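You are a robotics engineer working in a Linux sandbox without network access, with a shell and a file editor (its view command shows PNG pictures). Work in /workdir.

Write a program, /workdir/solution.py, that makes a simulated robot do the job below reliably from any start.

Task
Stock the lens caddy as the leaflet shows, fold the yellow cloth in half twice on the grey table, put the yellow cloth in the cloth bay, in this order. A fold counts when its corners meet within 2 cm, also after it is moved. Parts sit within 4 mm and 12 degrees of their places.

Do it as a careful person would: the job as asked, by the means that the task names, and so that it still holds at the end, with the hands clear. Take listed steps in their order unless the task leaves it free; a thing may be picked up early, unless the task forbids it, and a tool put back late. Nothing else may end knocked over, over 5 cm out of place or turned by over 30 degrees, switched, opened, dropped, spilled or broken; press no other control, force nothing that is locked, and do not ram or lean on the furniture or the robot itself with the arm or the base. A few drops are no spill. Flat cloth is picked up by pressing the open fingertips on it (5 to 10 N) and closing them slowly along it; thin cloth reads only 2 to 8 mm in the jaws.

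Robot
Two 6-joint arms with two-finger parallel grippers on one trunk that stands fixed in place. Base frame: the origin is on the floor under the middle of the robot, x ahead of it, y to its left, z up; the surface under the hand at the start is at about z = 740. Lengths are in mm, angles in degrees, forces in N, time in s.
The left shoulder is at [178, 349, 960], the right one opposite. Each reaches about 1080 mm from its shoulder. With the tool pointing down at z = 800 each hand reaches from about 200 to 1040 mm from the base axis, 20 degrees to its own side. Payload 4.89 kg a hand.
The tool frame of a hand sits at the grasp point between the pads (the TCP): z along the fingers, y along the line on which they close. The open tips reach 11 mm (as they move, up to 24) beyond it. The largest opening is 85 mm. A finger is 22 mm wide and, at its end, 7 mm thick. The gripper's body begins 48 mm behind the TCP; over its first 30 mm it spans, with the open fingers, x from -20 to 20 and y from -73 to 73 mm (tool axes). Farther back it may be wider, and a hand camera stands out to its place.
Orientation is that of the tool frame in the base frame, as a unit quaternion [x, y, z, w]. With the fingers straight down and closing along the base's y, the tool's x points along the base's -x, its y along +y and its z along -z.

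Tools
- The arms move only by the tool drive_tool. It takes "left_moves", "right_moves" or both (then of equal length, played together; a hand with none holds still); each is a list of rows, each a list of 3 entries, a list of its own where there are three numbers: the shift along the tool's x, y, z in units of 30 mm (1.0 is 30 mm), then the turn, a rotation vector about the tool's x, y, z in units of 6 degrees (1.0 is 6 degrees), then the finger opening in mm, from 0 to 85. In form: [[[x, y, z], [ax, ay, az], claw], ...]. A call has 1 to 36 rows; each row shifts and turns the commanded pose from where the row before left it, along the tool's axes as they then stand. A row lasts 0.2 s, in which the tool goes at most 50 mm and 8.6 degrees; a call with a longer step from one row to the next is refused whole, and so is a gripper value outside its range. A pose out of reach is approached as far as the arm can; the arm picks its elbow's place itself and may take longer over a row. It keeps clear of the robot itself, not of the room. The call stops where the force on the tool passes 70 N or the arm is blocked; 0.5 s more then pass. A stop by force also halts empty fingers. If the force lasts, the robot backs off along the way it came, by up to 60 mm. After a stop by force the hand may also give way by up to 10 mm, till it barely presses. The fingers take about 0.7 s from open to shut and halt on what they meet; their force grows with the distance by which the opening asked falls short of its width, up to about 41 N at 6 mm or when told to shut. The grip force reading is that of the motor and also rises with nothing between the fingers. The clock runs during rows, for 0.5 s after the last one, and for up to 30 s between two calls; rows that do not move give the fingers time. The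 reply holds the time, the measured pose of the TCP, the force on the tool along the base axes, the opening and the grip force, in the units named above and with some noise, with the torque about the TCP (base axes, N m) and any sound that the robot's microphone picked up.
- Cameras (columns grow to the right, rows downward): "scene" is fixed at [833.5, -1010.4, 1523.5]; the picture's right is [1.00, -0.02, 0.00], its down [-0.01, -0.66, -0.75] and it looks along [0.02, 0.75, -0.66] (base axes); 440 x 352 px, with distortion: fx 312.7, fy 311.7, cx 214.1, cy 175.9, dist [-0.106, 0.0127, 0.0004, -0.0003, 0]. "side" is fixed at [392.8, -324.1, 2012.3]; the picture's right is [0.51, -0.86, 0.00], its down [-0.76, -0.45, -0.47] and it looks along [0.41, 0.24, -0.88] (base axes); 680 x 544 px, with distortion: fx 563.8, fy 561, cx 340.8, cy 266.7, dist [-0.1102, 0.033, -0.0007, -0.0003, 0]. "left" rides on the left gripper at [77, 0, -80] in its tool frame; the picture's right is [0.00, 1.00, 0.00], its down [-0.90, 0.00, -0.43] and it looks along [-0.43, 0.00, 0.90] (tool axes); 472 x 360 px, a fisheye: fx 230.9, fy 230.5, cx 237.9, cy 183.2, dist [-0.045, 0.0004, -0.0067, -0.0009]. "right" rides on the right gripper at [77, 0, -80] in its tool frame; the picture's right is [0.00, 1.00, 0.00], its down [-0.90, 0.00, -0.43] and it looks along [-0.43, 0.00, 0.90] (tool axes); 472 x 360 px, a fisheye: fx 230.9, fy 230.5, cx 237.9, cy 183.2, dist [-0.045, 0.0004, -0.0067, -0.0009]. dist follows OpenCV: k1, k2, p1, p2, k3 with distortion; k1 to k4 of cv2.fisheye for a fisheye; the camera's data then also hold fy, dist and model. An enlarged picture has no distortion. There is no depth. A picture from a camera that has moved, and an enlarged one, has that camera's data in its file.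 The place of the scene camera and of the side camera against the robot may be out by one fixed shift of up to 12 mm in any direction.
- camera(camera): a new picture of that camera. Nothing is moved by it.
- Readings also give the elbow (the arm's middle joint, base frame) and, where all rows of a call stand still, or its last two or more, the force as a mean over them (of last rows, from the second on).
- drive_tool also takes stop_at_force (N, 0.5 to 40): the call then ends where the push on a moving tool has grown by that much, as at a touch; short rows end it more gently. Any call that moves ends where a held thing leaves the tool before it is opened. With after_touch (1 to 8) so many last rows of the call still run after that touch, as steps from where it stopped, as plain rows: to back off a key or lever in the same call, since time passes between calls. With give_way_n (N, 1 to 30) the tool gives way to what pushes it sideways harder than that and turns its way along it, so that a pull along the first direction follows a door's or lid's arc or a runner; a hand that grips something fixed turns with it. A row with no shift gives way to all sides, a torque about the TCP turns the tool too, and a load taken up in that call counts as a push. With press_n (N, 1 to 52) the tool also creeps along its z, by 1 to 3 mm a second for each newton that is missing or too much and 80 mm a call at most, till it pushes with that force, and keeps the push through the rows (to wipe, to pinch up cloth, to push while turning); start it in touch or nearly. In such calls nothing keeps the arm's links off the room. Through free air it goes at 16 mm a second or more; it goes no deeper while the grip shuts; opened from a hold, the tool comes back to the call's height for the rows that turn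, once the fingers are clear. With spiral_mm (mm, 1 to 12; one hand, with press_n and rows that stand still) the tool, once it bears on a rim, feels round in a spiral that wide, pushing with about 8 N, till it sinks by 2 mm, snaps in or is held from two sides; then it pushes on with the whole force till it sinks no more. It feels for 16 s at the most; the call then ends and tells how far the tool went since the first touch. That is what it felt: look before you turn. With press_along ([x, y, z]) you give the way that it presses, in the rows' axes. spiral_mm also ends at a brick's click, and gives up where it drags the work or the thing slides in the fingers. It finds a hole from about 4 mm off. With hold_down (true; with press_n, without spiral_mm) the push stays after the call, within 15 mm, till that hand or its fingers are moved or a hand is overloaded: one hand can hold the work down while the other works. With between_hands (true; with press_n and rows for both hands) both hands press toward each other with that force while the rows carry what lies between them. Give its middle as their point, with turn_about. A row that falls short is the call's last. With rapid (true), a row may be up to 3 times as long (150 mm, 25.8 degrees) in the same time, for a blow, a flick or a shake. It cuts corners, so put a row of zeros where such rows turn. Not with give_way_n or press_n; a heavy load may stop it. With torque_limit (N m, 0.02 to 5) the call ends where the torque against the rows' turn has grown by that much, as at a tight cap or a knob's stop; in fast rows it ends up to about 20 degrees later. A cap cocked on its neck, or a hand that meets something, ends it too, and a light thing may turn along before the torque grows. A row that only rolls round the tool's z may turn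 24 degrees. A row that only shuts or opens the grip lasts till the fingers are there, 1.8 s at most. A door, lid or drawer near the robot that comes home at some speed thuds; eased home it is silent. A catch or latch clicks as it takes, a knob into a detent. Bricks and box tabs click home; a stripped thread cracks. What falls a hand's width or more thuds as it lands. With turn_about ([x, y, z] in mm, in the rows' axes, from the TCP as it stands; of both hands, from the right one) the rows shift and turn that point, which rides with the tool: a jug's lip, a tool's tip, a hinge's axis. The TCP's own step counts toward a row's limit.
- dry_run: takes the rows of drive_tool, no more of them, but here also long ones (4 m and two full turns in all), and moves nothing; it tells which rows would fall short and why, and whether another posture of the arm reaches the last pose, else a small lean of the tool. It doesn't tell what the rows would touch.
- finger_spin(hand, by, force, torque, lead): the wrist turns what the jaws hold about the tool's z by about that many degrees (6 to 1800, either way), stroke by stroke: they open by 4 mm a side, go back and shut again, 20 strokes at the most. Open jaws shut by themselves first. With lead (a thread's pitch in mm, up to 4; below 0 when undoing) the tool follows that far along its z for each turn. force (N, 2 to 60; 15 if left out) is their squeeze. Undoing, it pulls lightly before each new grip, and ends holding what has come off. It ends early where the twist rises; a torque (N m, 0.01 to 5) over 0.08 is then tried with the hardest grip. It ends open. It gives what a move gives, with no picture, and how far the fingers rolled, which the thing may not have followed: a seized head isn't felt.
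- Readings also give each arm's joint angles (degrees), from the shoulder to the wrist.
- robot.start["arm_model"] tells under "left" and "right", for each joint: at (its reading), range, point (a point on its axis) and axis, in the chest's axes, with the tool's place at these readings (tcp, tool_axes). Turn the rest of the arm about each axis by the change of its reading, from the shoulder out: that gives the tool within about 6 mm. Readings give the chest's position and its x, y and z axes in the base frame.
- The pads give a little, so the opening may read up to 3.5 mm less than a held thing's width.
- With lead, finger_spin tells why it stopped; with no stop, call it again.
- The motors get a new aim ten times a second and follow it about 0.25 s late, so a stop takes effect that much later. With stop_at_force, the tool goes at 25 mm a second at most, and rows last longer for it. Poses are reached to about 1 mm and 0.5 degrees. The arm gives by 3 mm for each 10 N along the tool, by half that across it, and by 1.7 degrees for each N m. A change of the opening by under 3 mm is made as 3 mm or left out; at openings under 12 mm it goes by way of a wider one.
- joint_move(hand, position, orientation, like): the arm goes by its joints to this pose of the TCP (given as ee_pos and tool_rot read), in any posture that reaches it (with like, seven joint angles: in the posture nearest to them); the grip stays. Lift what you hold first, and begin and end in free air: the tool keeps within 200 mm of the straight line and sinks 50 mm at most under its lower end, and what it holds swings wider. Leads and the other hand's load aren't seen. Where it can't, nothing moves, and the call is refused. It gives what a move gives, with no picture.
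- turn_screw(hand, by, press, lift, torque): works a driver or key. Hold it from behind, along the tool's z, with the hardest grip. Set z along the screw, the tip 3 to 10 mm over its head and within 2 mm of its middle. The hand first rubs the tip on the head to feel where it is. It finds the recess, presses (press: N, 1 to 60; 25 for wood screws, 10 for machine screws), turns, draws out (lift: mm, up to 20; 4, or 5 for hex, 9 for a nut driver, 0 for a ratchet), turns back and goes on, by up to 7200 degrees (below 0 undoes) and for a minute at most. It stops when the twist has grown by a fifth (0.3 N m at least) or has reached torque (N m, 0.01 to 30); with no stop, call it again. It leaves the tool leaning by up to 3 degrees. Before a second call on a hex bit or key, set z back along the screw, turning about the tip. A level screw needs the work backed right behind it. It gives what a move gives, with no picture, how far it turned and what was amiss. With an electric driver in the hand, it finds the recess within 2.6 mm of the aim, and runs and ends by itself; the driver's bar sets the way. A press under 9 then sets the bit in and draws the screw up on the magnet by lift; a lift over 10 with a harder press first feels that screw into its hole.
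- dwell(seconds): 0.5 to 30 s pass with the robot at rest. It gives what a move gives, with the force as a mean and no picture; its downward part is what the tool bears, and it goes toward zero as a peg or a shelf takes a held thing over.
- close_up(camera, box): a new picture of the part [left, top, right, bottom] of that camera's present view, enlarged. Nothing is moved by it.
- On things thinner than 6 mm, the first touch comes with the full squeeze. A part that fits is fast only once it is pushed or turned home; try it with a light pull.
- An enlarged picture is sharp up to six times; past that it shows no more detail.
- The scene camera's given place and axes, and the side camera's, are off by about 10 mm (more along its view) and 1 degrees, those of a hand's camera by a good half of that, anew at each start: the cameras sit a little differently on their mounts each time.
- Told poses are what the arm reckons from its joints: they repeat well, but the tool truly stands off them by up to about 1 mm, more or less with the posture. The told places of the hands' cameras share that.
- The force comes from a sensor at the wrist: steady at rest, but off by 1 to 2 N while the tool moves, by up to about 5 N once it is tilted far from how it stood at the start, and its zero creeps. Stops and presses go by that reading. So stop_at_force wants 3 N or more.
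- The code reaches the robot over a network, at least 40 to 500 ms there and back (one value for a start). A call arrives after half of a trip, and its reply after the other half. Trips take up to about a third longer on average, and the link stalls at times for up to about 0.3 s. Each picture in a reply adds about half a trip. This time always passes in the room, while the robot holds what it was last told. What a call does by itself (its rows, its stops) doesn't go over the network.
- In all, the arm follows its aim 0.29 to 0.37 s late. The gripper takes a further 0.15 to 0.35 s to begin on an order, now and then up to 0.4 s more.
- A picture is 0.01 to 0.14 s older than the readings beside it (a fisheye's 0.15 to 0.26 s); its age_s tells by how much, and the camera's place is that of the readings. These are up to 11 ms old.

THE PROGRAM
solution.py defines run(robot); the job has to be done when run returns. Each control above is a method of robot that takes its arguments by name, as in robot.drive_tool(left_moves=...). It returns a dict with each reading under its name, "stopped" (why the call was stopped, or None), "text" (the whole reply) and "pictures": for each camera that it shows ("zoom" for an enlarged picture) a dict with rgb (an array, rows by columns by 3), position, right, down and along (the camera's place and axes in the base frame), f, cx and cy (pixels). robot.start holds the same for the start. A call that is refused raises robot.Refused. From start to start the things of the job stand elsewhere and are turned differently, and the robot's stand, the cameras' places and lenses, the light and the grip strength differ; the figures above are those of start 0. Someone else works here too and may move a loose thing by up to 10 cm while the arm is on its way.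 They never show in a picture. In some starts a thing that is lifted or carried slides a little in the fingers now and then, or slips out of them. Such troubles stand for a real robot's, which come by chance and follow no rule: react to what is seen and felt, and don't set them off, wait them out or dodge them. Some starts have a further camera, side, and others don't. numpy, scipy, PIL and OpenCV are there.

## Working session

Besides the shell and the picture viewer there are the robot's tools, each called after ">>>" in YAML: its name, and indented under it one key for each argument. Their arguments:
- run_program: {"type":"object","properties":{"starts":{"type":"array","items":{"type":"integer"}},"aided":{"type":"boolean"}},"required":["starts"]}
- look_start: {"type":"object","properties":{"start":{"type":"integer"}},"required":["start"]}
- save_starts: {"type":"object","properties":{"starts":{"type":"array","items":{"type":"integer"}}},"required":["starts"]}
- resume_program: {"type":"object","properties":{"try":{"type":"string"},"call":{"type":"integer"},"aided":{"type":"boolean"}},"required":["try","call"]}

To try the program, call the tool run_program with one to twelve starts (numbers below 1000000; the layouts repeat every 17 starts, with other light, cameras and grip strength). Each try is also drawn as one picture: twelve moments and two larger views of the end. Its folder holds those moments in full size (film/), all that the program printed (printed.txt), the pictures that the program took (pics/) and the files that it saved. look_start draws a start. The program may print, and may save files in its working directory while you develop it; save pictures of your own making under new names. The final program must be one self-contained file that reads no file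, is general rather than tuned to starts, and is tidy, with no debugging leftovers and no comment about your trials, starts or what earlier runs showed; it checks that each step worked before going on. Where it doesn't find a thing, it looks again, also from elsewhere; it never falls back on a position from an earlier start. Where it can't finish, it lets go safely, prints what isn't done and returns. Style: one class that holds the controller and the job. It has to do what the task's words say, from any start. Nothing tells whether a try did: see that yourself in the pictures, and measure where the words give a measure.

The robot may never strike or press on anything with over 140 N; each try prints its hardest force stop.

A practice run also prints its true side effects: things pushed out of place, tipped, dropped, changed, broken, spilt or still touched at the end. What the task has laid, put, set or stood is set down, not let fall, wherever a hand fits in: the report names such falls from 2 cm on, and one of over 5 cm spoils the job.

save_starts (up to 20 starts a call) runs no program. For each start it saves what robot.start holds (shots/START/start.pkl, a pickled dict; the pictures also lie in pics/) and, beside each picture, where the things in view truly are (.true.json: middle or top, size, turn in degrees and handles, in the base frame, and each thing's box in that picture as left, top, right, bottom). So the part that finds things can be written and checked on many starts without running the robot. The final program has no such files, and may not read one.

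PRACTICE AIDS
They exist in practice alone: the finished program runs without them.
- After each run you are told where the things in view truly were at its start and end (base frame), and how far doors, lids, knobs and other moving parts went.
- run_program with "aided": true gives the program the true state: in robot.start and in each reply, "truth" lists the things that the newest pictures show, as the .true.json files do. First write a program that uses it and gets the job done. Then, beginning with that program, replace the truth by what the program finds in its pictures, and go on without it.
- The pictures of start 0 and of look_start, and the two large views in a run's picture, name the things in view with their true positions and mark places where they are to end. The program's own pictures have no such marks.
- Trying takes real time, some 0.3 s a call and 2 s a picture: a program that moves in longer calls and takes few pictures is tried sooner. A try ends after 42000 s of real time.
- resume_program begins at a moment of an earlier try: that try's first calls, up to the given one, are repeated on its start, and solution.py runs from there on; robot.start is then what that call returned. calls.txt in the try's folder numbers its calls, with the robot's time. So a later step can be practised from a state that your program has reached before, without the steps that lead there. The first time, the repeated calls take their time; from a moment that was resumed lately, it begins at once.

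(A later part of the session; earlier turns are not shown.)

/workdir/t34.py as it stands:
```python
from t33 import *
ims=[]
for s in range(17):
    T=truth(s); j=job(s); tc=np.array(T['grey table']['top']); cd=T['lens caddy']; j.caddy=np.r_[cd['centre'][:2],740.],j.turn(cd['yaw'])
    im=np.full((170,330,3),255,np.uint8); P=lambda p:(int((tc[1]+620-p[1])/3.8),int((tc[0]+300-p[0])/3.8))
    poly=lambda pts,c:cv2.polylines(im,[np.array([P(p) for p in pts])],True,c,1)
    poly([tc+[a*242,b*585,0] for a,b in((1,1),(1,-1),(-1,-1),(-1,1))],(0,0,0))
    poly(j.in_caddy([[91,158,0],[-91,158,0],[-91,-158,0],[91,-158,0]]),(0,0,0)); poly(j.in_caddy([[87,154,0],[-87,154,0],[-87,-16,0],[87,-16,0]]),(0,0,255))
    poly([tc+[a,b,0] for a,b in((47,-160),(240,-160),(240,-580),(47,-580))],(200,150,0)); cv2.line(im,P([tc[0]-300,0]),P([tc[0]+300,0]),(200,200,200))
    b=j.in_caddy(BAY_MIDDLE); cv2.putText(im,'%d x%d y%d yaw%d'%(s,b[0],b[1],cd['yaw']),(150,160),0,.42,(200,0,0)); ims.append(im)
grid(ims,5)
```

```bash
cd /workdir && cat src/70_spread.py src/75_fold.py src/dev.py; cat cx.py e15.py; cat build.sh
```

```text
    # ------------------------------------------------------- spreading the cloth

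    @staticmethod
    def footprint(*corners):
        """Points all over a shape that is symmetric about the x axis, from the corners of one half."""
        return np.array([[x, share * y, 0] for first, second in zip(corners, corners[1:])
                         for x, y in np.linspace(first, second, 6) for share in np.linspace(-1, 1, 7)])

    def holds_on(self, cloth):
        """Places by which the cloth could be taken up, one or two each, and how much they promise; the best first."""
        corners = self.vertices(cloth)
        for corner in corners:
            corner["used"] = any(np.linalg.norm(place[:2] - corner["place"]) < 60 for place in self.released)
        holds = [(0.12 + 0.3 * corner["trust"] - abs(corner["angle"] - 70) / 600 - 0.3 * corner["used"], [corner["place"]])
                 for corner in corners]
        ends = [(corner, dict(place=end, trust=0.0, clean=0.0, used=False)) for corner in corners for end in corner["ends"]]
        for one, other in [*combinations(corners, 2), *ends]:
            span = np.linalg.norm(one["place"] - other["place"])
            straight = np.abs(self.mapped(cloth, "depth", np.linspace(one["place"], other["place"], 20))).max() < 16
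            value = 0.2 * (one["trust"] + other["trust"]) + 0.15 * (one["clean"] + other["clean"])
            value += 0.25 * min(1.0, span / (CLOTH - 15)) - 0.6 * (one["used"] and other["used"])
            if span < 1.14 * CLOTH:
                value += 0.3 * one["trust"] * other["trust"] + 0.12 * straight
            if span > 135:
                holds.append((value, [one["place"], other["place"]]))
        self.note("corners", *[(c["place"].astype(int).tolist(), int(c["angle"]), round(float(c["clean"]), 1), round(float(c["trust"]), 1), self.dev_trust(c)) for c in corners])
        return sorted(((value + self.chance.normal(0, 0.04), places) for value, places in holds), key=lambda hold: -hold[0])

    def plan_hold(self, cloth, places):
        """The cost of pinching these places, the poses, and the heading behind which the cloth trails."""
        middle = np.mean(places, 0)
        way = self.unit(middle - cloth["middle"][:2] + [12, 0])
        if len(places) == 1:
            choices = [{"right": places[0]}, {"left": places[0]}]
        else:
            line = self.unit(places[0] - places[1])
            way = way - (way @ line) * line
            choices = [dict(zip(HANDS, order)) for order in (places, places[::-1])
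                       if (order[0] - order[1]) @ [0, 1] > -0.3 * np.linalg.norm(order[0] - order[1])]
        plans = []
        for choice in choices:
            options = {hand: self.corner_options(hand, cloth, place, -way) for hand, place in choice.items()}
            cost, poses = self.easiest(options, (0, HOVER), ARM_GAP + PINCH / 2)
            if len(choice) > 1:
                cost += abs(self.wrap(self.heading(choice["left"] - choice["right"]) - 100)) / 4
                cost += 40 * (self.wrap(self.heading(choice["left"] - choice["right"]) - self.heading(way)) < 0)
            plans.append((cost + 30 * ("right" not in choice), poses, self.heading(way)))
        return min(plans, key=lambda plan: plan[0])

    def off_line(self, heading, wanted):
        """How far the line from the right hand to the left would be from a wanted one, at this heading."""
        return abs(heading + self.wrap(90 * self.pinched["left"]["side"] + self.facing, 90) - self.facing - wanted)

    def lay_spread(self):
        """Lays the cloth that hangs between both hands, over the table's edge if they face that way."""
        span = self.hold()[1]
        if self.pinched["left"]["side"] > 0:
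            return self.lay_over_edge(np.interp(span, [200, 280], [235, 200]), span / 2 + 35, WORKPLACE)
        return self.lay(CLOTH, span / 2 + 25, lambda heading: self.off_line(heading, 90) / 1.5)

    def shake_out(self, cloth):
        """Takes the cloth up by its best corners and lays it out anew; returns the place near which it then lies."""
        best, poses = -np.inf, None
        for value, places in self.holds_on(cloth):
            if value > best + 0.02:
                cost, *plan = self.plan_hold(cloth, places)
                self.note("hold", value, cost, *[place.round() for place in places])
                if value - cost / 400 > best:
                    best, (poses, heading), anchor = value - cost / 400, plan, np.mean(places, 0)
        if poses is None:
            raise self.Unfinished("the cloth lies out of reach")
        laid = False
        if self.pinch(cloth, poses, heading, PINCH, anchor if len(poses) > 1 else None):
            middle, span = self.hold()
            self.cl("taken")
            over = np.r_[(middle[:2] + cloth["middle"][:2]) / 2, TABLE_Z + 1.2 * CLOTH]
            if len(poses) == 1:
                laid = (self.bring((over, heading, 0), step=30.0)
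                        and self.lay(1.3 * CLOTH, 20, lambda heading: abs(self.wrap(heading + 90)) / 3))
            else:
                square = min(heading + np.arange(-180, 181, 5), key=lambda heading: self.off_line(heading, 90))
                laid = (self.bring((over - 100 * UP, heading, span), (over, square, span), step=30.0, rest=3)
                        and self.stretch(1.36 * CLOTH) and self.dev_hang()
                        and self.lay_spread())
        if not self.pinched:
            return cloth["middle"]
        self.note("laid", laid, *[self.width(hand) for hand in self.pinched])
        if laid:
            self.released, self.missed = [self.tips(hand) for hand in self.pinched], []
        return self.unpinch(True) - self.turn(self.facing).apply([120 * laid, 0, 0])

    def rectangle(self, cloth):
        """The middle and the half sides, as vectors, of the least rectangle round the cloth; the short side first."""
        corners = cv2.boxPoints(cv2.minAreaRect(cloth["outline"].astype(np.float32))).astype(float)
        return corners.mean(0), *sorted([(corners[1] - corners[0]) / 2, (corners[2] - corners[1]) / 2], key=np.linalg.norm)

    def quadrangle(self, cloth):
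        """The cloth's four outermost points in turn, beginning with the ends of a long side."""
        _, short, long = (self.unit(way) for way in self.rectangle(cloth))
        reach = cloth["outline"] @ np.array([short - long, short + long, long - short, -long - short]).T
        return np.array([cloth["outline"][far > far.max() - 1.5].mean(0) for far in reach.T])

    def flaw(self, cloth):
        """By how many mm the cloth misses lying flat with its four corners out."""
        corners = self.quadrangle(cloth)
        sides = np.linalg.norm(corners - np.roll(corners, 1, 0), axis=1)
        diagonals = np.linalg.norm(corners[:2] - corners[2:], axis=1)
        bows = np.abs(self.mapped(cloth, "depth", np.linspace(corners, np.roll(corners, 1, 0), 20)))
        self.note("flaw", sides.round(), diagonals.round(), bows.max(0).round(), cloth["area"], np.percentile(cloth["height"][cloth["depth"] > 5], [10, 50, 90, 99]))
        return max(np.abs(sides - CLOTH).max(), abs(np.linalg.norm(diagonals) - 2 * CLOTH), bows.max())

    def stroke(self, strokes):
        """Sets the shut fingertips of one hand or both on the cloth and slides them, each from a place by a shift.

        Tells whether they could get there.
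        """
        options = {hand: [option for askew in range(-90, 91, 30) for option in
                          self.pinch_options(place, self.bearing(hand, place) + askew, 0.0, abs(askew) / 30)]
                   for hand, (place, _) in strokes.items()}
        shifts = {hand: np.r_[shift, 0, 0, 0, 0] for hand, (_, shift) in strokes.items()}
        options = {hand: [(cost, pose) for cost, pose in options[hand]
                          if any(self.allowed(hand, [(cost, pose + shifts[hand])], (0,)))] for hand in strokes}
        poses = self.easiest(options, (0, HOVER))[1]
        if poses is None:
            return False
        middle = np.mean([pose[:3] for pose in poses.values()], 0)
        self.opening.update({hand: 0.0 for hand in poses})
        if not (self.assemble({hand: self.outside(hand, pose, middle, HOVER) for hand, pose in poses.items()})
                and self.sweep_to({hand: [self.raised(pose, 18)] for hand, pose in poses.items()}, step=25.0)):
            return False
        self.move({hand: [self.raised(pose, 1)] for hand, pose in poses.items()}, step=5.0, stop_at_force=3)
        self.drive({hand: self.still(hand, 4) for hand in poses}, press_n=4)
        self.move({hand: [self.pose(hand) + shifts[hand]] for hand in poses}, step=2.5, rest=2, press_n=4)
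        self.cl("drawn")
        self.move({hand: [self.raised(self.pose(hand) - 3 * self.unit(shifts[hand]), 3)] for hand in poses}, step=0.8)
        self.move({hand: [self.raised(self.pose(hand), HOVER)] for hand in poses}, step=20.0)
        return True

    def true_up(self, cloth):
        """Draws the flat cloth out along its shorter diagonal till it is square; returns its map."""
        for _ in range(3):
            corners = self.quadrangle(cloth)
            diagonals = np.linalg.norm(corners[:2] - corners[2:], axis=1)
            if np.ptp(diagonals) < 8:
                break
            left, right = sorted(corners[diagonals.argmin()::2], key=lambda end: -end[1])
            line, by = self.unit(left - right), np.ptp(diagonals) / 4 + 3.5
            self.note("iron", diagonals, by)
            self.stroke(dict(left=(left - 28 * line, by * line), right=(right + 28 * line, -by * line)))
            cloth = self.find_cloth(cloth["middle"])
        return cloth

    def spread(self, near):
        """Lays the cloth out anew till it lies flat and square; returns its map."""
        cloth, tries = self.find_cloth(near), 0
        while True:
            tolerance = np.interp(tries, [3, 8], [15, 24])
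            if self.flaw(cloth) < tolerance:
                cloth = self.true_up(cloth)
                if self.flaw(cloth) < tolerance + 4:
                    return cloth
            if self.lays == MOST_LAYS or self.dev_late():
                raise self.Unfinished("the cloth could not be laid flat")
            tries, self.lays = tries + 1, self.lays + 1
            cloth = self.find_cloth(self.shake_out(cloth))

    # ------------------------------------------------- folding it and stowing it

    def halve(self, cloth, places, opening, half, width, lane):
        """Folds the cloth by lifting it at two places on the line of the fold and laying both halves out together.

        It is laid as near as can be to the y given as lane.
        Returns the place near which it then lies, and the side (1 is left) on which the first of
        the places ends; that is 0 unless the fold was laid as planned.
        """
        middle, depth = np.mean(places, 0), half - opening / 2
        plans = [self.easiest({hand: self.ridge_options(hand, place, middle - place, opening)
                               for hand, place in zip(HANDS, places[::side])}, (0, HOVER, depth + 25)) + (side,)
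                 for side in (1, -1) if side * self.unit(places[0] - places[1])[1] > -0.3]
        _, poses, side = min(plans, key=lambda plan: plan[0])
        self.note("halve", [plan[0] for plan in plans], side, *(poses or {}).values())
        folded = False
        if poses is not None:
            heading = self.heading(side * (places[0] - places[1])) - 90
            # The half ahead comes to lie below and has the longer way round the fingertips.
            back = np.r_[self.turn(heading).apply([-opening / 16, 0, 0]), 0, 0, 0]
            if self.pinch(cloth, {hand: pose + back for hand, pose in poses.items()}, self.wrap(heading), opening):
                middle, span = self.hold()
                self.cl("taken")
                folded = (self.bring((np.r_[middle[:2], TABLE_Z + depth + 40], self.facing, span + 3), step=16.0) and self.dev_hang()
                          and self.lay_over_edge(depth + 10, width / 2 + 5, [self.table[0][0] + 80, lane, TABLE_Z]))
                self.cl("placed")
        if not self.pinched:
            return cloth["middle"], 0
        return self.unpinch(False) - [depth / 2, 0, 0], side * folded

    def fold_across(self, cloth):
        """Folds the flat cloth in half by the middles of two opposite edges."""
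        corners = self.quadrangle(cloth)
        middles = (corners + np.roll(corners, 1, 0)) / 2
        ends = max(middles[::2], middles[1::2], key=lambda ends: abs(ends[0, 1] - ends[1, 1]))
        line = self.unit(ends[0] - ends[1])
        return self.halve(cloth, [ends[0] - 22 * line, ends[1] + 22 * line], 40.0, CLOTH / 2, CLOTH, FOLDING_LANE)

    def fold_again(self, cloth):
        """Folds the strip in half, along the line midway between the corners of its open side, which is the near one."""
        corners = self.quadrangle(cloth)
        near, far = sorted([corners[:2], corners[2:]], key=lambda side: side[:, 0].mean())
        line = self.unit(near[0] - near[1])[::-1] * [1, -1]
        inside = near.mean(0) + np.arange(-30, CLOTH)[:, None] * line * np.sign(line[0])
        inside = inside[self.mapped(cloth, "depth", inside) > 0]
        lane = max(self.in_caddy(BAY_MIDDLE)[1] - 230, 2 * FOLDING_LANE)
        return self.halve(cloth, [inside[22], inside[-18]], 60.0, np.linalg.norm(near[0] - near[1]) / 2, len(inside), lane)

    def misfit(self, cloth, sides):
        """By how many mm the folded cloth's outline misses a rectangle with these sides."""
        _, short, long = self.rectangle(cloth)
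        seen = 2 * np.linalg.norm([short, long], axis=1)
        gaps = (seen.prod() - cloth["area"] * CLOTH ** 2) / seen.sum()
        self.note("misfit", seen, gaps, cloth["area"])
        return max(np.abs(seen - sides).max(), 2 * gaps)

    def way_into_bay(self, start, heading):
        """The stations along which the folded cloth, trailing the hand, is drawn over a wall and into the bay."""
        middle = self.in_caddy(BAY_MIDDLE * [1, 1, 0])
        footprint = self.footprint((15, CLOTH / 4), (-95, CLOTH / 4))
        t = np.linspace(0, 1, 25)[1:, None]
        weights = np.hstack([(1 - t) ** 3, 3 * t * (1 - t) ** 2, 3 * t ** 2 * (1 - t), t ** 3])
        plans = []
        for way, lead, run in product(self.caddy[1].apply(AROUND[[0, 3, 4]]), range(30, 280, 40), range(30, 280, 40)):
            curve = weights @ [start, start + self.turn(heading).apply([lead, 0, 0]), middle - (140 + run) * way, middle - 140 * way]
            places = np.vstack([curve + LOW * UP, [middle + ahead * way + up * UP for ahead, up in OVER_WALL]])
            tail, headings = start - self.turn(heading).apply([60, 0, 0]), [heading]
            for place in places * [1, 1, 0] + TABLE_Z * UP:
                tail = place - 60 * self.unit(place - tail)
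                headings.append(self.wrap(self.heading(place - tail), headings[-1]))
            room = min(self.leeway(place + self.turn(at).apply(footprint)).min() for place, at in zip(curve[2::3], headings[3::3]))
            strides = np.linalg.norm(np.diff(curve, axis=0), axis=1)
            bend = np.abs(np.diff(headings[1:len(curve) + 1]) / strides).max()
            askew = abs(self.wrap(headings[len(curve)] - self.heading(way)))
            plans.append((3 * max(0, 8 - room) + askew + 25 * bend + strides.sum() / 25,
                          [(place, at, 0) for place, at in zip(places, headings[1:])]))
        cost, stations = min(plans, key=lambda plan: plan[0])
        self.note("way into bay", cost, *[np.r_[station[0], station[1]] for station in stations[2::7]])
        return stations[2:len(t):3] + stations[len(t):]

    def stow(self, cloth):
        """Takes the folded cloth by its last fold, the far side, and draws it into the bay; tells whether it got there."""
        opening = self.dev_scoop
        middle, short, long = self.rectangle(cloth)
        way = self.unit(max(short, -short, long, -long, key=lambda side: self.unit(side)[0]))
        line, heading = middle + np.arange(CLOTH)[:, None] * way, self.heading(way)
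        place = line[self.mapped(cloth, "depth", line) > 0][-1] - (opening / 2 - 10) * way
        stations = self.way_into_bay(np.r_[place - opening / 2 * way, TABLE_Z], heading)
        plans = []
        for hand, twist in product(HANDS, (-90, 90)):
            yaw = self.wrap(heading + twist, self.bearing(hand, place))
            cost, poses = self.easiest({hand: self.pinch_options(place, yaw, opening)}, (0, HOVER))
            grips = {hand: dict(side=0, twist=yaw - heading, pitch=0)}
            plans.append((cost + np.mean([self.stance(*station, grips)[0] for station in stations]), poses))
        cost, poses = min(plans, key=lambda plan: plan[0])
        self.note("stow", *[plan[0] for plan in plans])
        stowed = cost < np.inf and self.pinch(cloth, poses, heading, opening, middle)
        if stowed:
            self.cl("taken")
            stowed = self.bring(*stations[:-len(OVER_WALL)], step=12.0) and self.dev_hang() and self.bring(*stations[-len(OVER_WALL):], step=10.0, rest=2)
            self.cl("placed")
        if self.pinched:
            self.unpinch(False)
        return stowed

    def snug(self, cloth, side, by):
        """Slides the stowed cloth's corners, which lie behind and on one side, against the walls, which evens them up."""
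        axes = self.caddy[1].apply(AROUND[[0, 1, 3, 4]])[:, :2]
        picks = [np.argmax(axes @ way[:2]) for way in self.turn(self.facing).apply([[-1, 0, 0], [0, side, 0]])]
        middle = self.in_caddy(BAY_MIDDLE)[:2]
        outline = (cloth["outline"] - middle) @ axes[picks].T
        reach = outline[outline.sum(1) > outline.sum(1).max() - 45].max(0)
        gaps = np.tile(BAY_HALF, 2)[picks] - reach
        self.note("snug", gaps, by)
        stroke = middle + (reach - self.dev_lever) @ axes[picks], (gaps + by) @ axes[picks]
        return any(self.stroke({hand: stroke}) for hand in HANDS)

    # DEV ONLY
    logf = None
    count = 0
    def note(self, *a, picture=None, shape=None, body=None, image=None, marks=None):
        import time
        if Job.logf is None:
            Job.logf = open("log.txt", "w"); Job.t0 = time.time()
        def f(x):
            if isinstance(x, (float, np.floating)): return "%.2f" % x
            if isinstance(x, np.ndarray): return str(np.round(x.astype(float), 1).tolist()).replace(" ", "")
            return str(x)
        tag = ""
        if picture is not None or image is not None:
            Job.count += 1; tag = "n%03d" % Job.count
            im = image if image is not None else picture["rgb"].copy()
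            im = np.ascontiguousarray(im)
            if shape is not None and body is not None:
                pts, _, _ = shape(picture, body)
                for u in self.project(picture, body[0] + body[1].apply(pts)):
                    if np.abs(u).max() < 5000: cv2.circle(im, (int(u[0] * 16), int(u[1] * 16)), 10, (255, 0, 255), -1, cv2.LINE_AA, 4)
            if marks is not None:
                for u in self.project(picture, np.asarray(marks, float).reshape(-1, 3)):
                    if np.abs(u).max() < 5000: cv2.circle(im, (int(u[0]), int(u[1])), 3, (255, 0, 0), 1)
            cv2.imwrite(tag + "_" + str(a[0]).replace(" ", "_")[:20] + ".jpg", im[..., ::-1], [1, 92])
        print("%5.0f %6.1f c%d" % (time.time() - Job.t0, self.now["time_s"], getattr(self.robot, "calls", 0)), tag, *map(f, a), file=Job.logf, flush=True)
    def keep(self, name, data):
        import pickle
        def slim(x):
            if isinstance(x, dict): return {k: slim(v) for k, v in x.items() if k not in ("tone", "hsv", "open") and not isinstance(k, tuple)}
            if isinstance(x, (list, tuple)): return [slim(v) for v in x]
            return x
        Job.count += 1
        pickle.dump(slim(data), open("k%03d_%s.pkl" % (Job.count, name), "wb"))
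    def truth(self, name):
        return getattr(self.robot, "seen", {}).get(name)


class Counted:
    def __init__(s, r):
        s.r, s.calls, s.start, s.Refused, s.seen = r, 0, r.start, r.Refused, {}
        s.take(r.start)
    def take(s, out):
        for t in out.get("truth") or []: s.seen[t["name"]] = t
    def __getattr__(s, k):
        def call(**kw):
            s.calls += 1; out = getattr(s.r, k)(**kw); s.take(out); return out
        return call



def _cl(s, tag=''):
    c = s.truth('yellow cloth')
    if not c: return None
    q = np.array(c['own_corners'])
    s.note('CL', tag, q.astype(int).tolist(), c['top_z'], c['lies_open'], 'sides', np.linalg.norm(q - np.roll(q, 1, 0), axis=1).round(), 'diag', np.linalg.norm(q[:2] - q[2:], axis=1).round())
    return q
def _shot(s, tag, centre, size=420, cams=('scene', 'side')):
    for cam in cams:
        c = s.robot.start['pictures'].get(cam)
        if c is None: continue
        c = s.mounted(c, np.zeros(6)); u = s.project(c, np.array(centre, float)); k = size / 2 * c['f'] / np.linalg.norm(centre - c['eye'])
        H, W = c['rgb'].shape[:2]
        try: r = s.robot.close_up(camera=cam, box=[int(max(0, u[0] - k)), int(max(0, u[1] - k)), int(min(W, u[0] + k)), int(min(H, u[1] + k))])
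        except s.robot.Refused: continue
        s.note(tag + '_' + cam, image=r['pictures']['zoom']['rgb'])
def _hang(s): s.cl('hang'); s.note('widths', s.width('left'), s.width('right')); return True
Job.cl, Job.shot, Job.dev_hang, Job.dev_laid = _cl, _shot, _hang, lambda s: s.cl('laid')
def _setup(s):
    tb = s.truth('grey table'); tc = np.array(tb.get('top', tb.get('centre')))[:2]
    s.table = np.array([tc - [242, 585], tc + [242, 585]]); cd = s.truth('lens caddy')
    s.caddy = np.r_[cd['centre'][:2], TABLE_Z], s.turn(cd['yaw'])
    s.parts = {n: (np.r_[s.truth(n)['centre'][:2], TABLE_Z], Rotation.identity()) for n in PARTS if s.truth(n)}
    s.leaflet = np.r_[tc + [47, -370], TABLE_Z]; s.map_room()
Job.dev_setup = _setup
def _tq(s): return np.array(s.truth('yellow cloth')['own_corners'], float)
def _shake(s, way, amp, n, rows=1):
    out = {}
    for h in s.pinched:
        d = s.attitude(s.pose(h)).inv().apply(np.array(way, float) * amp) / 30
        row = lambda k: [(k * d / rows).tolist(), [0, 0, 0], 0.0]
        out[h] = [row(.5)] * rows + ([row(-1)] * rows + [row(1)] * rows) * n + [row(-.5)] * rows + [row(0)] * 6
    s.drive(out, rapid=True)
def _flip(s):
    s.facing += 180; s.pinched = {h: (-side, tw - 180, p) for h, (side, tw, p) in s.pinched.items()}
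def _view(s, tag):
    c = s.see_cloth(np.array(s.truth('yellow cloth')['centre'])); return c, s.cl('STATE ' + tag)
Job.tq, Job.dev_shake, Job.dev_flip, Job.view = _tq, _shake, _flip, _view
KEEP = 'pinched facing opening mount skews grey table caddy parts stocked free clutter heap'.split()
def _save(s, **more):
    s.now = s.robot.dwell(seconds=0.5)
    import pickle
    pickle.dump({**{k: getattr(s, k) for k in KEEP}, **more}, open('state_%.1f.pkl' % s.now['time_s'], 'wb')); s.note('SAVED')
def _load(s):
    import pickle, glob
    fs = sorted(f for dt in (0, -.1, -.2, -.3, -.4, -.5, -.6, -.7, -.8, -.9, -1.0) for f in glob.glob('/workdir/runs/*_start%d/state_%.1f.pkl' % (s.S, s.robot.t0 + dt)))
    if not fs: return False
    for k, v in pickle.load(open(fs[-1], 'rb')).items(): setattr(s, k, v)
    s.note('LOADED', fs[-1]); return True
Job.save, Job.load = _save, _load
def _free(s, corners):
    q = s.cl('look'); s.note('free corners', *corners, 'err', *[(q[np.linalg.norm(q[:, :2] - c, axis=1).argmin()] - np.r_[c, 740]) for c in corners])
Job.dev_free = _free
Job.dev_tag = ''
def _trust(s, corner):
    return int(np.linalg.norm(s.tq()[:, :2] - corner['place'], axis=1).min()) if s.truth('yellow cloth') else -1
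Job.dev_trust = _trust
def _pairs(s, tag):
    if not s.truth('yellow cloth'): return
    q = s.tq(); d = np.linalg.norm(q[:, None] - q, axis=-1)
    s.note('PAIRS', tag, 'ab %d cd %d | ad %d bc %d | ac %d bd %d' % (d[0, 1], d[2, 3], d[0, 3], d[1, 2], d[0, 2], d[1, 3]))
Job.pairs = _pairs
Job.dev_scoop, Job.dev_lever, Job.dev_limit = 55.0, 50.0, 1e9
Job.dev_late = lambda s: s.now['time_s'] > s.dev_limit

def run(robot):
    import os, re, pickle, json, glob
    r = Counted(robot)
    m = re.search(r'start(\d+)', os.getcwd()); S = int(m.group(1)) if m else -1
    resumed = 'arm_model' not in robot.start or robot.start.get('time_s', 0) > 1
    if resumed:
        now = robot.start; r.t0 = now.get('time_s', 0)
        if S < 0:
            S = FORCE_START
        r.start = pickle.load(open('/workdir/shots/%d/start.pkl' % (S % 17), 'rb'))
        seen = {}
        for f in glob.glob('/workdir/shots/%d/pics/*.true.json' % (S % 17)):
            for t in json.load(open(f))['things']: seen[t['name']] = t
        r.seen = {**seen, **r.seen}
    s = Job(r); s.S = S; s.resumed = resumed
    if resumed:
        s.now = now if 'left_ee_pos' in now else r.dwell(seconds=0.5)
        s.opening = {h: (0.0 if s.width(h) < 12 else float(min(85, round(s.width(h))))) for h in HANDS}
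    s.note('cwd', os.getcwd(), resumed, list(robot.start)[:8])
    try: main(s)
    except Job.Unfinished as e: s.note('UNFINISHED', e)
    except Exception as e:
        import traceback; s.note('CRASH', traceback.format_exc())
FORCE_START = 2
STARTS = [34, 35, 36, 37, 39, 40, 42, 43, 45, 46, 47, 49]
def main(s):
    k = STARTS.index(s.S) if s.S in STARTS else 0
    Job.dev_scoop = (55.0, 44.0)[k % 2]; Job.dev_lever = (45.0, 62.0)[(k // 2) % 2]
    s.prepare(); s.stock_caddy(); s.note('STOCKED', len(s.stocked), s.now['time_s'])
    Job.dev_limit = s.now['time_s'] + 480
    s.fold_and_stow(); s.note('END')
#!/bin/bash
# dev build: ./build.sh main.py
cd /workdir; cat src/[0-9]*.py src/dev.py > lib.py; cat lib.py $1 > solution.py; python3 -m py_compile solution.py && date
```

```bash
cd /workdir; python3 t34.py 2>&1 | head -40; cat dec.py; cat lg.sh
```

```text
# dec.py RUN starts : corner offsets stage by stage from the last flat state on
import re,sys,numpy as np
np.set_printoptions(linewidth=200)
for S in sys.argv[2:]:
    L=[l[13:].split(None,1)[1].strip() for l in open(f'/workdir/runs/{sys.argv[1]}_start{S}/log.txt') if len(l[13:].split())>1 and re.match(r'\s*\d+\s+[\d.]+ c',l)]
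    st=[i for i,l in enumerate(L) if l.startswith('halve')]
    if not st: continue
    print('==',S); k=max(i for i in range(st[0]) if L[i].startswith('CL STATE')); fold=0
    for l in L[k:]:
        if l.startswith('pinched'): print('   grip',*re.findall(r'\] (\d+\.\d+)',l)); fold+=1
        if not l.startswith('CL'): continue
        tag=l[3:l.index('[')].strip(); q=np.array(eval(l[l.index('[['):l.index(']]')+2]),float); d=np.linalg.norm(q[:,None]-q,axis=-1)
        if d.max()<120: print('   %-10s max %2d'%(tag,d.max()),*['%s%s'%(n,(p-q.mean(0)).round().astype(int).tolist()) for n,p in zip('abcd',q)])
        elif np.sort(d.ravel())[7]<60:
            P=[(0,1),(3,2)] if d[0,1]<d[0,3] else [(0,3),(1,2)]
            print('   %-10s'%tag,*['%s%s %s'%('abcd'[a],'abcd'[b],(q[a]-q[b]).astype(int).tolist()) for a,b in P])
        elif tag.startswith('STATE'): print('   %-10s'%tag,q.astype(int).tolist())
#!/bin/bash
# lg.sh run pattern [width]
for d in /workdir/runs/$1_start*; do echo "== ${d##*/}"; grep -E "$2" $d/log.txt | cut -c14-${3:-150} | sed 's/  */ /g'; done
```

```bash
cd /workdir && python3 dec.py 042 35 37 39 40 42 43 45 49 2>&1 | cut -c1-200 | head -120
```

```text
== 35
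   STATE      [[738, 13, 741], [491, 10, 741], [489, -240, 741], [737, -231, 748]]
   grip 1.90 1.90
   hang       ab [6, 3, 0] dc [8, 7, 2]
   placed     ab [-3, 0, -1] dc [5, 0, -1]
   opened     ab [-3, 0, -1] dc [5, 0, -1]
   STATE      ab [-3, 0, -1] dc [5, 0, -1]
   STATE      ab [-3, 0, -1] dc [5, 0, -1]
   STATE      ab [-3, 0, -1] dc [5, 0, -1]
   STATE      ab [-3, 0, -1] dc [5, 0, -1]
   STATE      ab [-3, 0, -1] dc [5, 0, -1]
   STATE      ab [-3, 0, -1] dc [5, 0, -1]
   STATE      ab [-3, 0, -1] dc [5, 0, -1]
   STATE      ab [-3, 0, -1] dc [5, 0, -1]
   STATE      ab [-3, 0, -1] dc [5, 0, -1]
== 37
   STATE      [[824, 50, 756], [589, 48, 741], [588, -198, 741], [840, -196, 742]]
   grip 2.10 1.50
   hang       ab [28, 12, 16] dc [3, 4, -4]
   placed     ab [19, 11, 3] dc [0, 9, -2]
   opened     ab [19, 11, 3] dc [0, 9, -1]
   STATE      ab [19, 11, 3] dc [0, 9, -1]
   grip 4.00 2.90
   taken      ab [23, 18, 6] dc [6, 4, -3]
   hang       max 38 a[13, 3, -13] b[-16, 4, 13] c[-8, -1, 6] d[11, -6, -6]
   placed     max 54 a[-12, 11, 3] b[14, -26, -1] c[4, -10, -1] d[-6, 25, -1]
   opened     max 56 a[-12, 11, 3] b[14, -27, -1] c[4, -9, -1] d[-5, 26, -1]
   STATE      max 56 a[-12, 12, 4] b[14, -28, -1] c[4, -10, -1] d[-5, 26, -1]
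   STATE      max 56 a[-12, 12, 4] b[14, -28, -1] c[4, -10, -1] d[-5, 26, -1]
   grip 2.90 3.20
   taken      max 60 a[-12, 11, 3] b[18, -30, -1] c[0, -8, -1] d[-4, 26, 0]
   hang       max 53 a[-10, 16, 2] b[-6, -34, 16] c[10, 2, -20] d[6, 16, 3]
   touch      max 62 a[-5, 11, 6] b[7, -40, -3] c[-10, 7, -3] d[7, 22, -1]
   opened     max 59 a[-5, 10, 6] b[5, -37, -3] c[-8, 6, -3] d[7, 22, -1]
   STATE      max 59 a[-5, 10, 6] b[5, -37, -3] c[-8, 6, -3] d[7, 22, -1]
   grip 2.90 0.00
   touch      max 72 a[-7, 4, 4] b[10, -40, -2] c[-9, 4, -2] d[6, 32, 2]
   opened     max 68 a[-6, 5, 3] b[8, -39, -3] c[-8, 6, -3] d[6, 29, 3]
   STATE      max 68 a[-6, 5, 3] b[6, -39, -3] c[-8, 6, -3] d[8, 29, 2]
== 39
   STATE      [[834, -208, 742], [845, 35, 741], [590, 48, 741], [583, -204, 741]]
   grip 3.20 7.60
   hang       ad [22, -11, -3] bc [9, -7, -8]
   placed     ad [9, -8, -5] bc [-2, -7, 0]
   opened     ad [9, -9, -5] bc [-1, -7, 0]
   STATE      ad [9, -9, -5] bc [-1, -7, 0]
   grip 4.00 4.00
   taken      ad [6, -12, -4] bc [5, 5, 0]
   hang       max 33 a[-4, -8, -12] b[14, 9, -4] c[-6, 10, 16] d[-5, -10, 0]
   placed     max 17 a[-5, -4, -1] b[0, 7, 1] c[-2, 5, 3] d[8, -8, -3]
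   opened     max 15 a[-6, -2, 0] b[0, 6, 0] c[-2, 4, 2] d[8, -6, -2]
   STATE      max 15 a[-5, -2, 0] b[-1, 6, 0] c[-3, 4, 3] d[8, -6, -2]
   grip 9.20
   taken      max 16 a[-6, -2, 0] b[0, 6, 1] c[-2, 4, 2] d[8, -8, -2]
   hang       max 15 a[-2, -9, 0] b[-6, 2, 0] c[3, 4, 4] d[6, 4, -4]
   placed     max 18 a[0, -10, -1] b[-8, 1, 2] c[4, 8, 4] d[4, 2, -5]
   opened     max 17 a[0, -10, -1] b[-8, 1, 2] c[4, 7, 4] d[4, 1, -5]
   STATE      max 18 a[0, -10, -1] b[-8, 1, 2] c[4, 8, 4] d[4, 1, -5]
   drawn      max 35 a[-9, -12, 4] b[3, 2, -1] c[18, 10, -1] d[-11, 0, -2]
   STATE      max 36 a[-9, -12, 2] b[2, 2, 0] c[18, 12, -1] d[-12, -1, -1]
   drawn      max 36 a[-11, -11, 5] b[8, -2, 0] c[16, 13, -2] d[-13, 1, -2]
   STATE      max 36 a[-11, -12, 4] b[7, 0, 0] c[16, 12, -2] d[-13, 0, -2]
== 40
   STATE      [[836, -395, 741], [829, -150, 741], [579, -153, 746], [583, -402, 742]]
   grip 4.30 2.20
   hang       ad [10, -5, -1] bc [5, -8, -5]
   placed     ad [5, -9, -3] bc [4, -3, -3]
   opened     ad [5, -10, -4] bc [3, -2, -4]
   STATE      ad [5, -10, -4] bc [3, -2, -4]
   grip 4.30 6.50
   taken      ad [3, -11, -3] bc [2, -2, -3]
   hang       max 23 a[6, -2, -11] b[0, 7, 0] c[-6, 5, 7] d[0, -9, 3]
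   placed     max 14 a[-6, 2, -2] b[-3, 2, 0] c[0, -2, 4] d[8, -2, -2]
   opened     max 13 a[-5, 2, -2] b[-3, 2, 0] c[0, -2, 4] d[8, -2, -2]
   STATE      max 13 a[-6, 2, -2] b[-2, 1, 0] c[0, -2, 4] d[8, -2, -2]
   grip 4.00
   taken      max 29 a[-10, 5, -2] b[-8, 4, 2] c[14, -11, 0] d[4, 1, -2]
   hang       max 35 a[-8, -11, -2] b[-6, -8, 4] c[16, 16, -2] d[-2, 3, -2]
   placed     max 40 a[-4, -8, 5] b[-4, -8, 8] c[14, 24, -9] d[-5, -9, -3]
   opened     max 40 a[-4, -8, 4] b[-4, -8, 8] c[14, 25, -8] d[-5, -9, -4]
== 42
   STATE      [[761, -183, 741], [728, 56, 743], [485, 22, 744], [509, -218, 741]]
   grip 6.30 1.70
   placed     ad [19, -11, -1] bc [7, 3, -2]
   opened     ad [18, -11, -1] bc [7, 3, -2]
   STATE      ad [18, -11, -1] bc [7, 3, -2]
   grip 4.40 4.40
   taken      ad [18, -9, -2] bc [12, 6, -2]
   hang       max 61 a[21, -24, -5] b[-2, 22, -10] c[-22, 18, 9] d[3, -16, 5]
   placed     max 43 a[-3, 20, -1] b[-11, 3, -1] c[3, -23, 2] d[12, 0, -1]
   opened     max 43 a[-4, 20, 0] b[-12, 4, 0] c[4, -24, 2] d[12, 0, 0]
   STATE      max 42 a[-4, 19, 0] b[-12, 3, 0] c[4, -23, 2] d[12, 0, 0]
   grip 4.80
   taken      max 47 a[-8, 20, 0] b[-14, 3, -1] c[10, -24, 0] d[12, 0, 0]
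   hang       max 55 a[-24, 3, 0] b[-10, -8, 0] c[32, -2, 0] d[2, 7, 0]
   placed     max 68 a[-26, 0, 1] b[-11, -6, 0] c[42, 6, 0] d[-6, 0, 0]
   opened     max 68 a[-26, 0, 1] b[-12, -7, 0] c[42, 6, 0] d[-6, 1, 0]
   STATE      max 68 a[-26, 0, 0] b[-12, -7, 0] c[42, 6, 0] d[-6, 1, 0]
   drawn      max 73 a[-28, 2, 0] b[-9, -8, 0] c[45, 2, 1] d[-7, 4, 0]
   STATE      max 73 a[-28, 2, 0] b[-9, -8, 0] c[45, 2, 1] d[-7, 4, 0]
   drawn      max 72 a[-29, 3, 0] b[-6, -10, 0] c[43, 2, -1] d[-8, 6, 0]
   STATE      max 72 a[-29, 3, 0] b[-6, -10, 0] c[43, 1, 0] d[-8, 6, 0]
== 43
   STATE      [[736, 385, 744], [483, 400, 739], [480, 150, 753], [725, 139, 742]]
   grip 4.50 2.10
   hang       ab [2, 7, -5] dc [12, 7, -22]
   placed     ab [-1, 4, -3] dc [-9, -1, -13]
   opened     ab [-1, 4, -3] dc [-8, -2, -13]
   STATE      ab [-1, 4, -3] dc [-8, -2, -13]
   grip 4.50 6.60
   taken      ab [-1, 4, -3] dc [-7, -5, -14]
   hang       max 28 a[6, 6, -5] b[4, 12, 9] c[0, -15, 2] d[-10, -4, -6]
   placed     max 10 a[-3, 4, -1] b[0, 3, 4] c[4, -1, -2] d[-1, -6, -1]
   opened     max  8 a[-3, 2, -1] b[0, 2, 3] c[4, 0, -2] d[0, -4, -1]
   STATE      max  8 a[-3, 3, -1] b[0, 2, 3] c[4, -1, -2] d[-1, -5, -1]
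   grip 3.80
   taken      max  9 a[-3, 3, -1] b[0, 3, 4] c[4, -2, -2] d[-1, -5, -1]
   hang       max  8 a[-4, -1, -1] b[-2, 1, 4] c[4, 1, -2] d[4, -2, -1]
   placed     max  8 a[-2, -1, -1] b[-3, 0, 4] c[2, 0, -2] d[4, 0, -1]
   opened     max  8 a[-2, 0, -1] b[-3, 0, 4] c[2, 0, -2] d[4, 0, -1]
```

```bash
cd /workdir && cat t33.py; cat t34.py; cat devlib.py; ls runs/042_start37 | head -50; ls runs/042_start37/pics | head -30; head -40 runs/042_start37/log.txt | cut -c1-220
```

```text
from devlib import *
import json,time
def pic(j,f):
    p=json.load(open(f[:-3]+'json')); p={k:(np.array(v) if isinstance(v,list) else v) for k,v in p.items()}
    p['rgb']=cv2.imread(f)[...,::-1].copy(); p['hand']=f.split('_')[-1][:-4]; return redevelop(j,p)
def truth(s):
    T={}
    for f in glob.glob(f'/workdir/shots/{s%17}/pics/*.true.json'):
        for t in json.load(open(f))['things']: T[t['name']]=t
    return T
def mk(D,H=265,z0=2):
    C=np.array([[0,-210,z0],[0,210,z0],[D,210,H],[D,-210,H]],float)
    P=np.concatenate([np.linspace(a,b,22)[1:-1] for a,b in zip(C,np.roll(C,-1,0))]); T=np.repeat(Job.unit(np.roll(C,-1,0)-C),20,0)
    return lambda picture,body:(P,T,{})
if __name__=='__main__':
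  ims=[]
  for d in sorted(glob.glob('runs/0{08}_*')+glob.glob('runs/009_*')+glob.glob('runs/010_*')):
    s=int(d.split('start')[1]); j=job(s); tc=np.array(truth(s)['grey table']['top'])
    ps=[pic(j,f) for f in sorted(glob.glob(d+'/pics/*_right.png'))[1:3]]
    body=(tc+[47,-370,0],Rotation.identity()); sh=j.plane((-40,-40),(41,41),4.,0).reshape(-1,3); out=[]
    for D in range(60,200,10):
        sc=sum(j.sweep(p,mk(D),body,sh,4.) for p in ps)/2; out.append((round(sc.max(),2),D,sh[sc.argmax()][:2].tolist()))
    b=max(out); print(d,b); ims.append(draw(j,ps[-1],mk(b[1]),(body[0]+np.r_[b[2],0],body[1])))
  grid(ims[-4:],4)
from t33 import *
ims=[]
for s in range(17):
    T=truth(s); j=job(s); tc=np.array(T['grey table']['top']); cd=T['lens caddy']; j.caddy=np.r_[cd['centre'][:2],740.],j.turn(cd['yaw'])
    im=np.full((170,330,3),255,np.uint8); P=lambda p:(int((tc[1]+620-p[1])/3.8),int((tc[0]+300-p[0])/3.8))
    poly=lambda pts,c:cv2.polylines(im,[np.array([P(p) for p in pts])],True,c,1)
    poly([tc+[a*242,b*585,0] for a,b in((1,1),(1,-1),(-1,-1),(-1,1))],(0,0,0))
    poly(j.in_caddy([[91,158,0],[-91,158,0],[-91,-158,0],[91,-158,0]]),(0,0,0)); poly(j.in_caddy([[87,154,0],[-87,154,0],[-87,-16,0],[87,-16,0]]),(0,0,255))
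    poly([tc+[a,b,0] for a,b in((47,-160),(240,-160),(240,-580),(47,-580))],(200,150,0)); cv2.line(im,P([tc[0]-300,0]),P([tc[0]+300,0]),(200,200,200))
    b=j.in_caddy(BAY_MIDDLE); cv2.putText(im,'%d x%d y%d yaw%d'%(s,b[0],b[1],cd['yaw']),(150,160),0,.42,(200,0,0)); ims.append(im)
grid(ims,5)
import pickle,glob,sys
from lib import *
np.set_printoptions(precision=2,suppress=True,linewidth=200)
def job(s=0):
    class R: Refused=Exception
    r=R(); r.start=pickle.load(open(f'/workdir/shots/{s%17}/start.pkl','rb')); j=Job(r); j.note=lambda *a,**k:None; j.keep=lambda *a,**k:None; return j
def redevelop(j,pic,opening=85,mount=None):
    h=pic['hand']
    if mount is not None: j.mount[h]=np.array(mount)
    A=np.array([pic['right'],pic['down'],pic['along']]).T
    A0=np.array([[0,1,0],[-.9031,0,-.4294],[-.4294,0,.9031]]).T
    R=Rotation.from_matrix(A@A0.T); p=pic['position']-R.apply(CAMERA_PLACE)
    y,pi,ro=(R*FINGERS_DOWN.inv()).as_euler('ZYX',degrees=True); j.skews[h]=[]
    return j.develop(h,{k:v for k,v in pic.items() if k not in ('eye','axes')},np.r_[p,y,-pi,ro],pic.get('opening',opening))
def draw(j,pic,shape,body,k=1):
    im=cv2.resize(pic['rgb'],None,fx=k,fy=k,interpolation=cv2.INTER_CUBIC); pts,_,_=shape(pic,body)
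    for u in (j.project(pic,body[0]+body[1].apply(pts))+.5)*k-.5: cv2.circle(im,(int(u[0]*16),int(u[1]*16)),14,(255,0,255),-1,cv2.LINE_AA,4)
    return im
def grid(ims,cols,out='/tmp/a.png'):
    ims=list(ims); H=max(i.shape[0] for i in ims); W=max(i.shape[1] for i in ims)
    ims=[cv2.copyMakeBorder(np.ascontiguousarray(i),0,H-i.shape[0],0,W-i.shape[1],0) for i in ims]
    while len(ims)%cols: ims.append(ims[0]*0)
    cv2.imwrite(out,np.vstack([np.hstack(ims[i:i+cols]) for i in range(0,len(ims),cols)])[...,::-1])
calls.txt
film
film.png
k244_cloth.pkl
k245_cloth.pkl
k246_cloth.pkl
k247_cloth.pkl
k248_cloth.pkl
k249_cloth.pkl
k251_cloth.pkl
k252_cloth.pkl
k253_cloth.pkl
k254_cloth.pkl
log.txt
n001_fit.jpg
n002_fit.jpg
n003_fit.jpg
n004_fit.jpg
n005_fit.jpg
n006_fit.jpg
n007_fit.jpg
n008_fit.jpg
n009_fit.jpg
n010_fit.jpg
n011_fit.jpg
n012_fit.jpg
n013_fallen.jpg
n014_fallen.jpg
n015_fallen.jpg
n016_fallen.jpg
n017_fallen.jpg
n018_fallen.jpg
n019_fallen.jpg
n020_fallen.jpg
n021_fallen.jpg
n022_fit.jpg
n023_fit.jpg
n024_fit.jpg
n025_held.jpg
n026_caddy.jpg
n027_held.jpg
n028_caddy.jpg
n029_held.jpg
n030_caddy.jpg
n031_seated.jpg
n032_fit.jpg
n033_fit.jpg
n034_fit.jpg
n035_held.jpg
n036_caddy.jpg
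000_left.json
000_left.png
000_right.json
000_right.png
000_scene.json
000_scene.png
000_side.json
000_side.png
002_right.json
002_right.png
005_right.json
005_right.png
009_left.json
009_left.png
011_left.json
011_left.png
014_left.json
014_left.png
016_left.json
016_left.png
019_left.json
019_left.png
021_left.json
021_left.png
024_left.json
024_left.png
026_left.json
026_left.png
029_left.json
029_left.png
    0    0.0 c0  cwd /workdir/runs/042_start37 False ['stopped', 'text', 'time_s', 'left_ee_pos', 'left_tool_rot', 'left_force', 'left_moment', 'left_gripper_width']
   82   39.1 c25  spot caddy 1.40
  146   69.0 c41  calibration left [-4.3,0.6,-10.0,0.9,-0.0,-0.5] 0.99 [835.1,208.7,740.0] 176.29
  146   69.0 c41  spot spare lens [(0.57, [626.0, 71.0, 740.0]), (0.17, [900.0, 327.0, 744.0]), (0.16, [782.0, 326.0, 762.0])]
  146   69.0 c41  spot air blower [(0.66, [812.0, 423.0, 740.0])]
  146   69.0 c41  spot lens fluid bottle [(0.57, [791.0, 492.0, 740.0]), (0.04, [815.0, 536.0, 740.0])]
  146   69.0 c41  spot swab tube [(0.57, [878.0, 472.0, 740.0])]
  146   69.0 c41  spot lens brush [(0.62, [742.0, 431.0, 740.0]), (0.29, [699.0, -134.0, 740.0]), (0.22, [785.0, -109.0, 740.0])]
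  146   69.0 c41  spot inspection torch [(0.68, [682.0, 416.0, 740.0])]
  147   69.0 c41  spot wipes tin [(0.23, [542.0, -56.0, 740.0]), (0.22, [542.0, 231.0, 740.0]), (0.22, [542.0, -130.0, 740.0])]
  161   77.0 c43 n001 fit wipes tin 0.12 0.17 [541.4,-55.4,740.0]
  168   80.4 c45 n002 fit wipes tin 0.13 0.25 [540.8,-43.5,740.0]
  177   85.4 c47 n003 fit wipes tin 0.19 0.19 [536.3,-61.0,740.0]
  186   89.5 c49 n004 fit wipes tin 0.13 0.26 [537.2,222.8,740.0]
  194   92.9 c51 n005 fit wipes tin 0.15 0.24 [549.8,237.1,740.0]
  202   97.9 c53 n006 fit wipes tin 0.14 0.17 [553.5,230.6,740.0]
  210  101.5 c55 n007 fit wipes tin 0.13 0.22 [543.1,-124.2,740.0]
  216  104.9 c57 n008 fit wipes tin 0.13 0.26 [539.6,-118.8,740.0]
  225  109.9 c59 n009 fit wipes tin 0.22 0.22 [538.2,-118.5,740.0]
  233  113.3 c61 n010 fit wipes tin 0.13 0.19 [544.1,-164.5,740.0]
  239  116.7 c63 n011 fit wipes tin 0.13 0.22 [539.3,-185.2,740.0]
  249  121.7 c65 n012 fit wipes tin 0.20 0.20 [539.3,-185.8,740.0]
  254  121.7 c65  fallen? wipes tin 0.27 [538.0,232.0,796.0] [0.0,0.0,-1.0]
  295  140.6 c71 n013 fallen wipes tin 0.05 [585.3,212.7,772.5] [-1.0,0.0,-0.2]
  295  140.6 c71 n014 fallen wipes tin 0.05 [585.3,212.7,772.5] [-1.0,0.0,-0.2]
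  295  140.6 c71 n015 fallen wipes tin 0.05 [585.3,212.7,772.5] [-1.0,0.0,-0.2]
  295  140.6 c71  fallen? wipes tin 0.25 [538.0,-56.0,796.0] [0.0,0.0,-1.0]
  333  158.2 c77 n016 fallen wipes tin 0.04 [537.2,-12.7,735.9] [0.0,-1.0,-0.0]
  333  158.2 c77 n017 fallen wipes tin 0.04 [537.2,-12.7,735.9] [0.0,-1.0,-0.0]
  333  158.2 c77 n018 fallen wipes tin 0.04 [537.2,-12.7,735.9] [0.0,-1.0,-0.0]
  333  158.2 c77  fallen? wipes tin 0.25 [538.0,-128.0,796.0] [0.0,0.0,-1.0]
  369  176.5 c83 n019 fallen wipes tin 0.04 [537.4,-83.4,735.2] [-0.0,-1.0,0.0]
  369  176.5 c83 n020 fallen wipes tin 0.04 [537.4,-83.4,735.2] [-0.0,-1.0,0.0]
  369  176.5 c83 n021 fallen wipes tin 0.04 [537.4,-83.4,735.2] [-0.0,-1.0,0.0]
  459  222.8 c100  calibration right [9.6,2.2,3.7,0.6,-0.2,-0.1] 1.00 [834.0,208.3,740.0] 176.28
  475  233.2 c103 n022 fit spare lens 0.73 0.85 [625.9,72.6,740.0]
  477  233.2 c104  plan spare lens 9.00 [625.9,72.6,786.3,-19.9,0.0,0.0] 70.00
  483  236.5 c106 n023 fit spare lens 0.74 0.89 [626.2,72.5,740.0]
  490  240.7 c108 n024 fit spare lens 0.66 0.87 [626.3,72.2,740.0]
  499  245.4 c110  grip spare lens 51.70 20.30 [-0.5, -0.2, 0.7]
```

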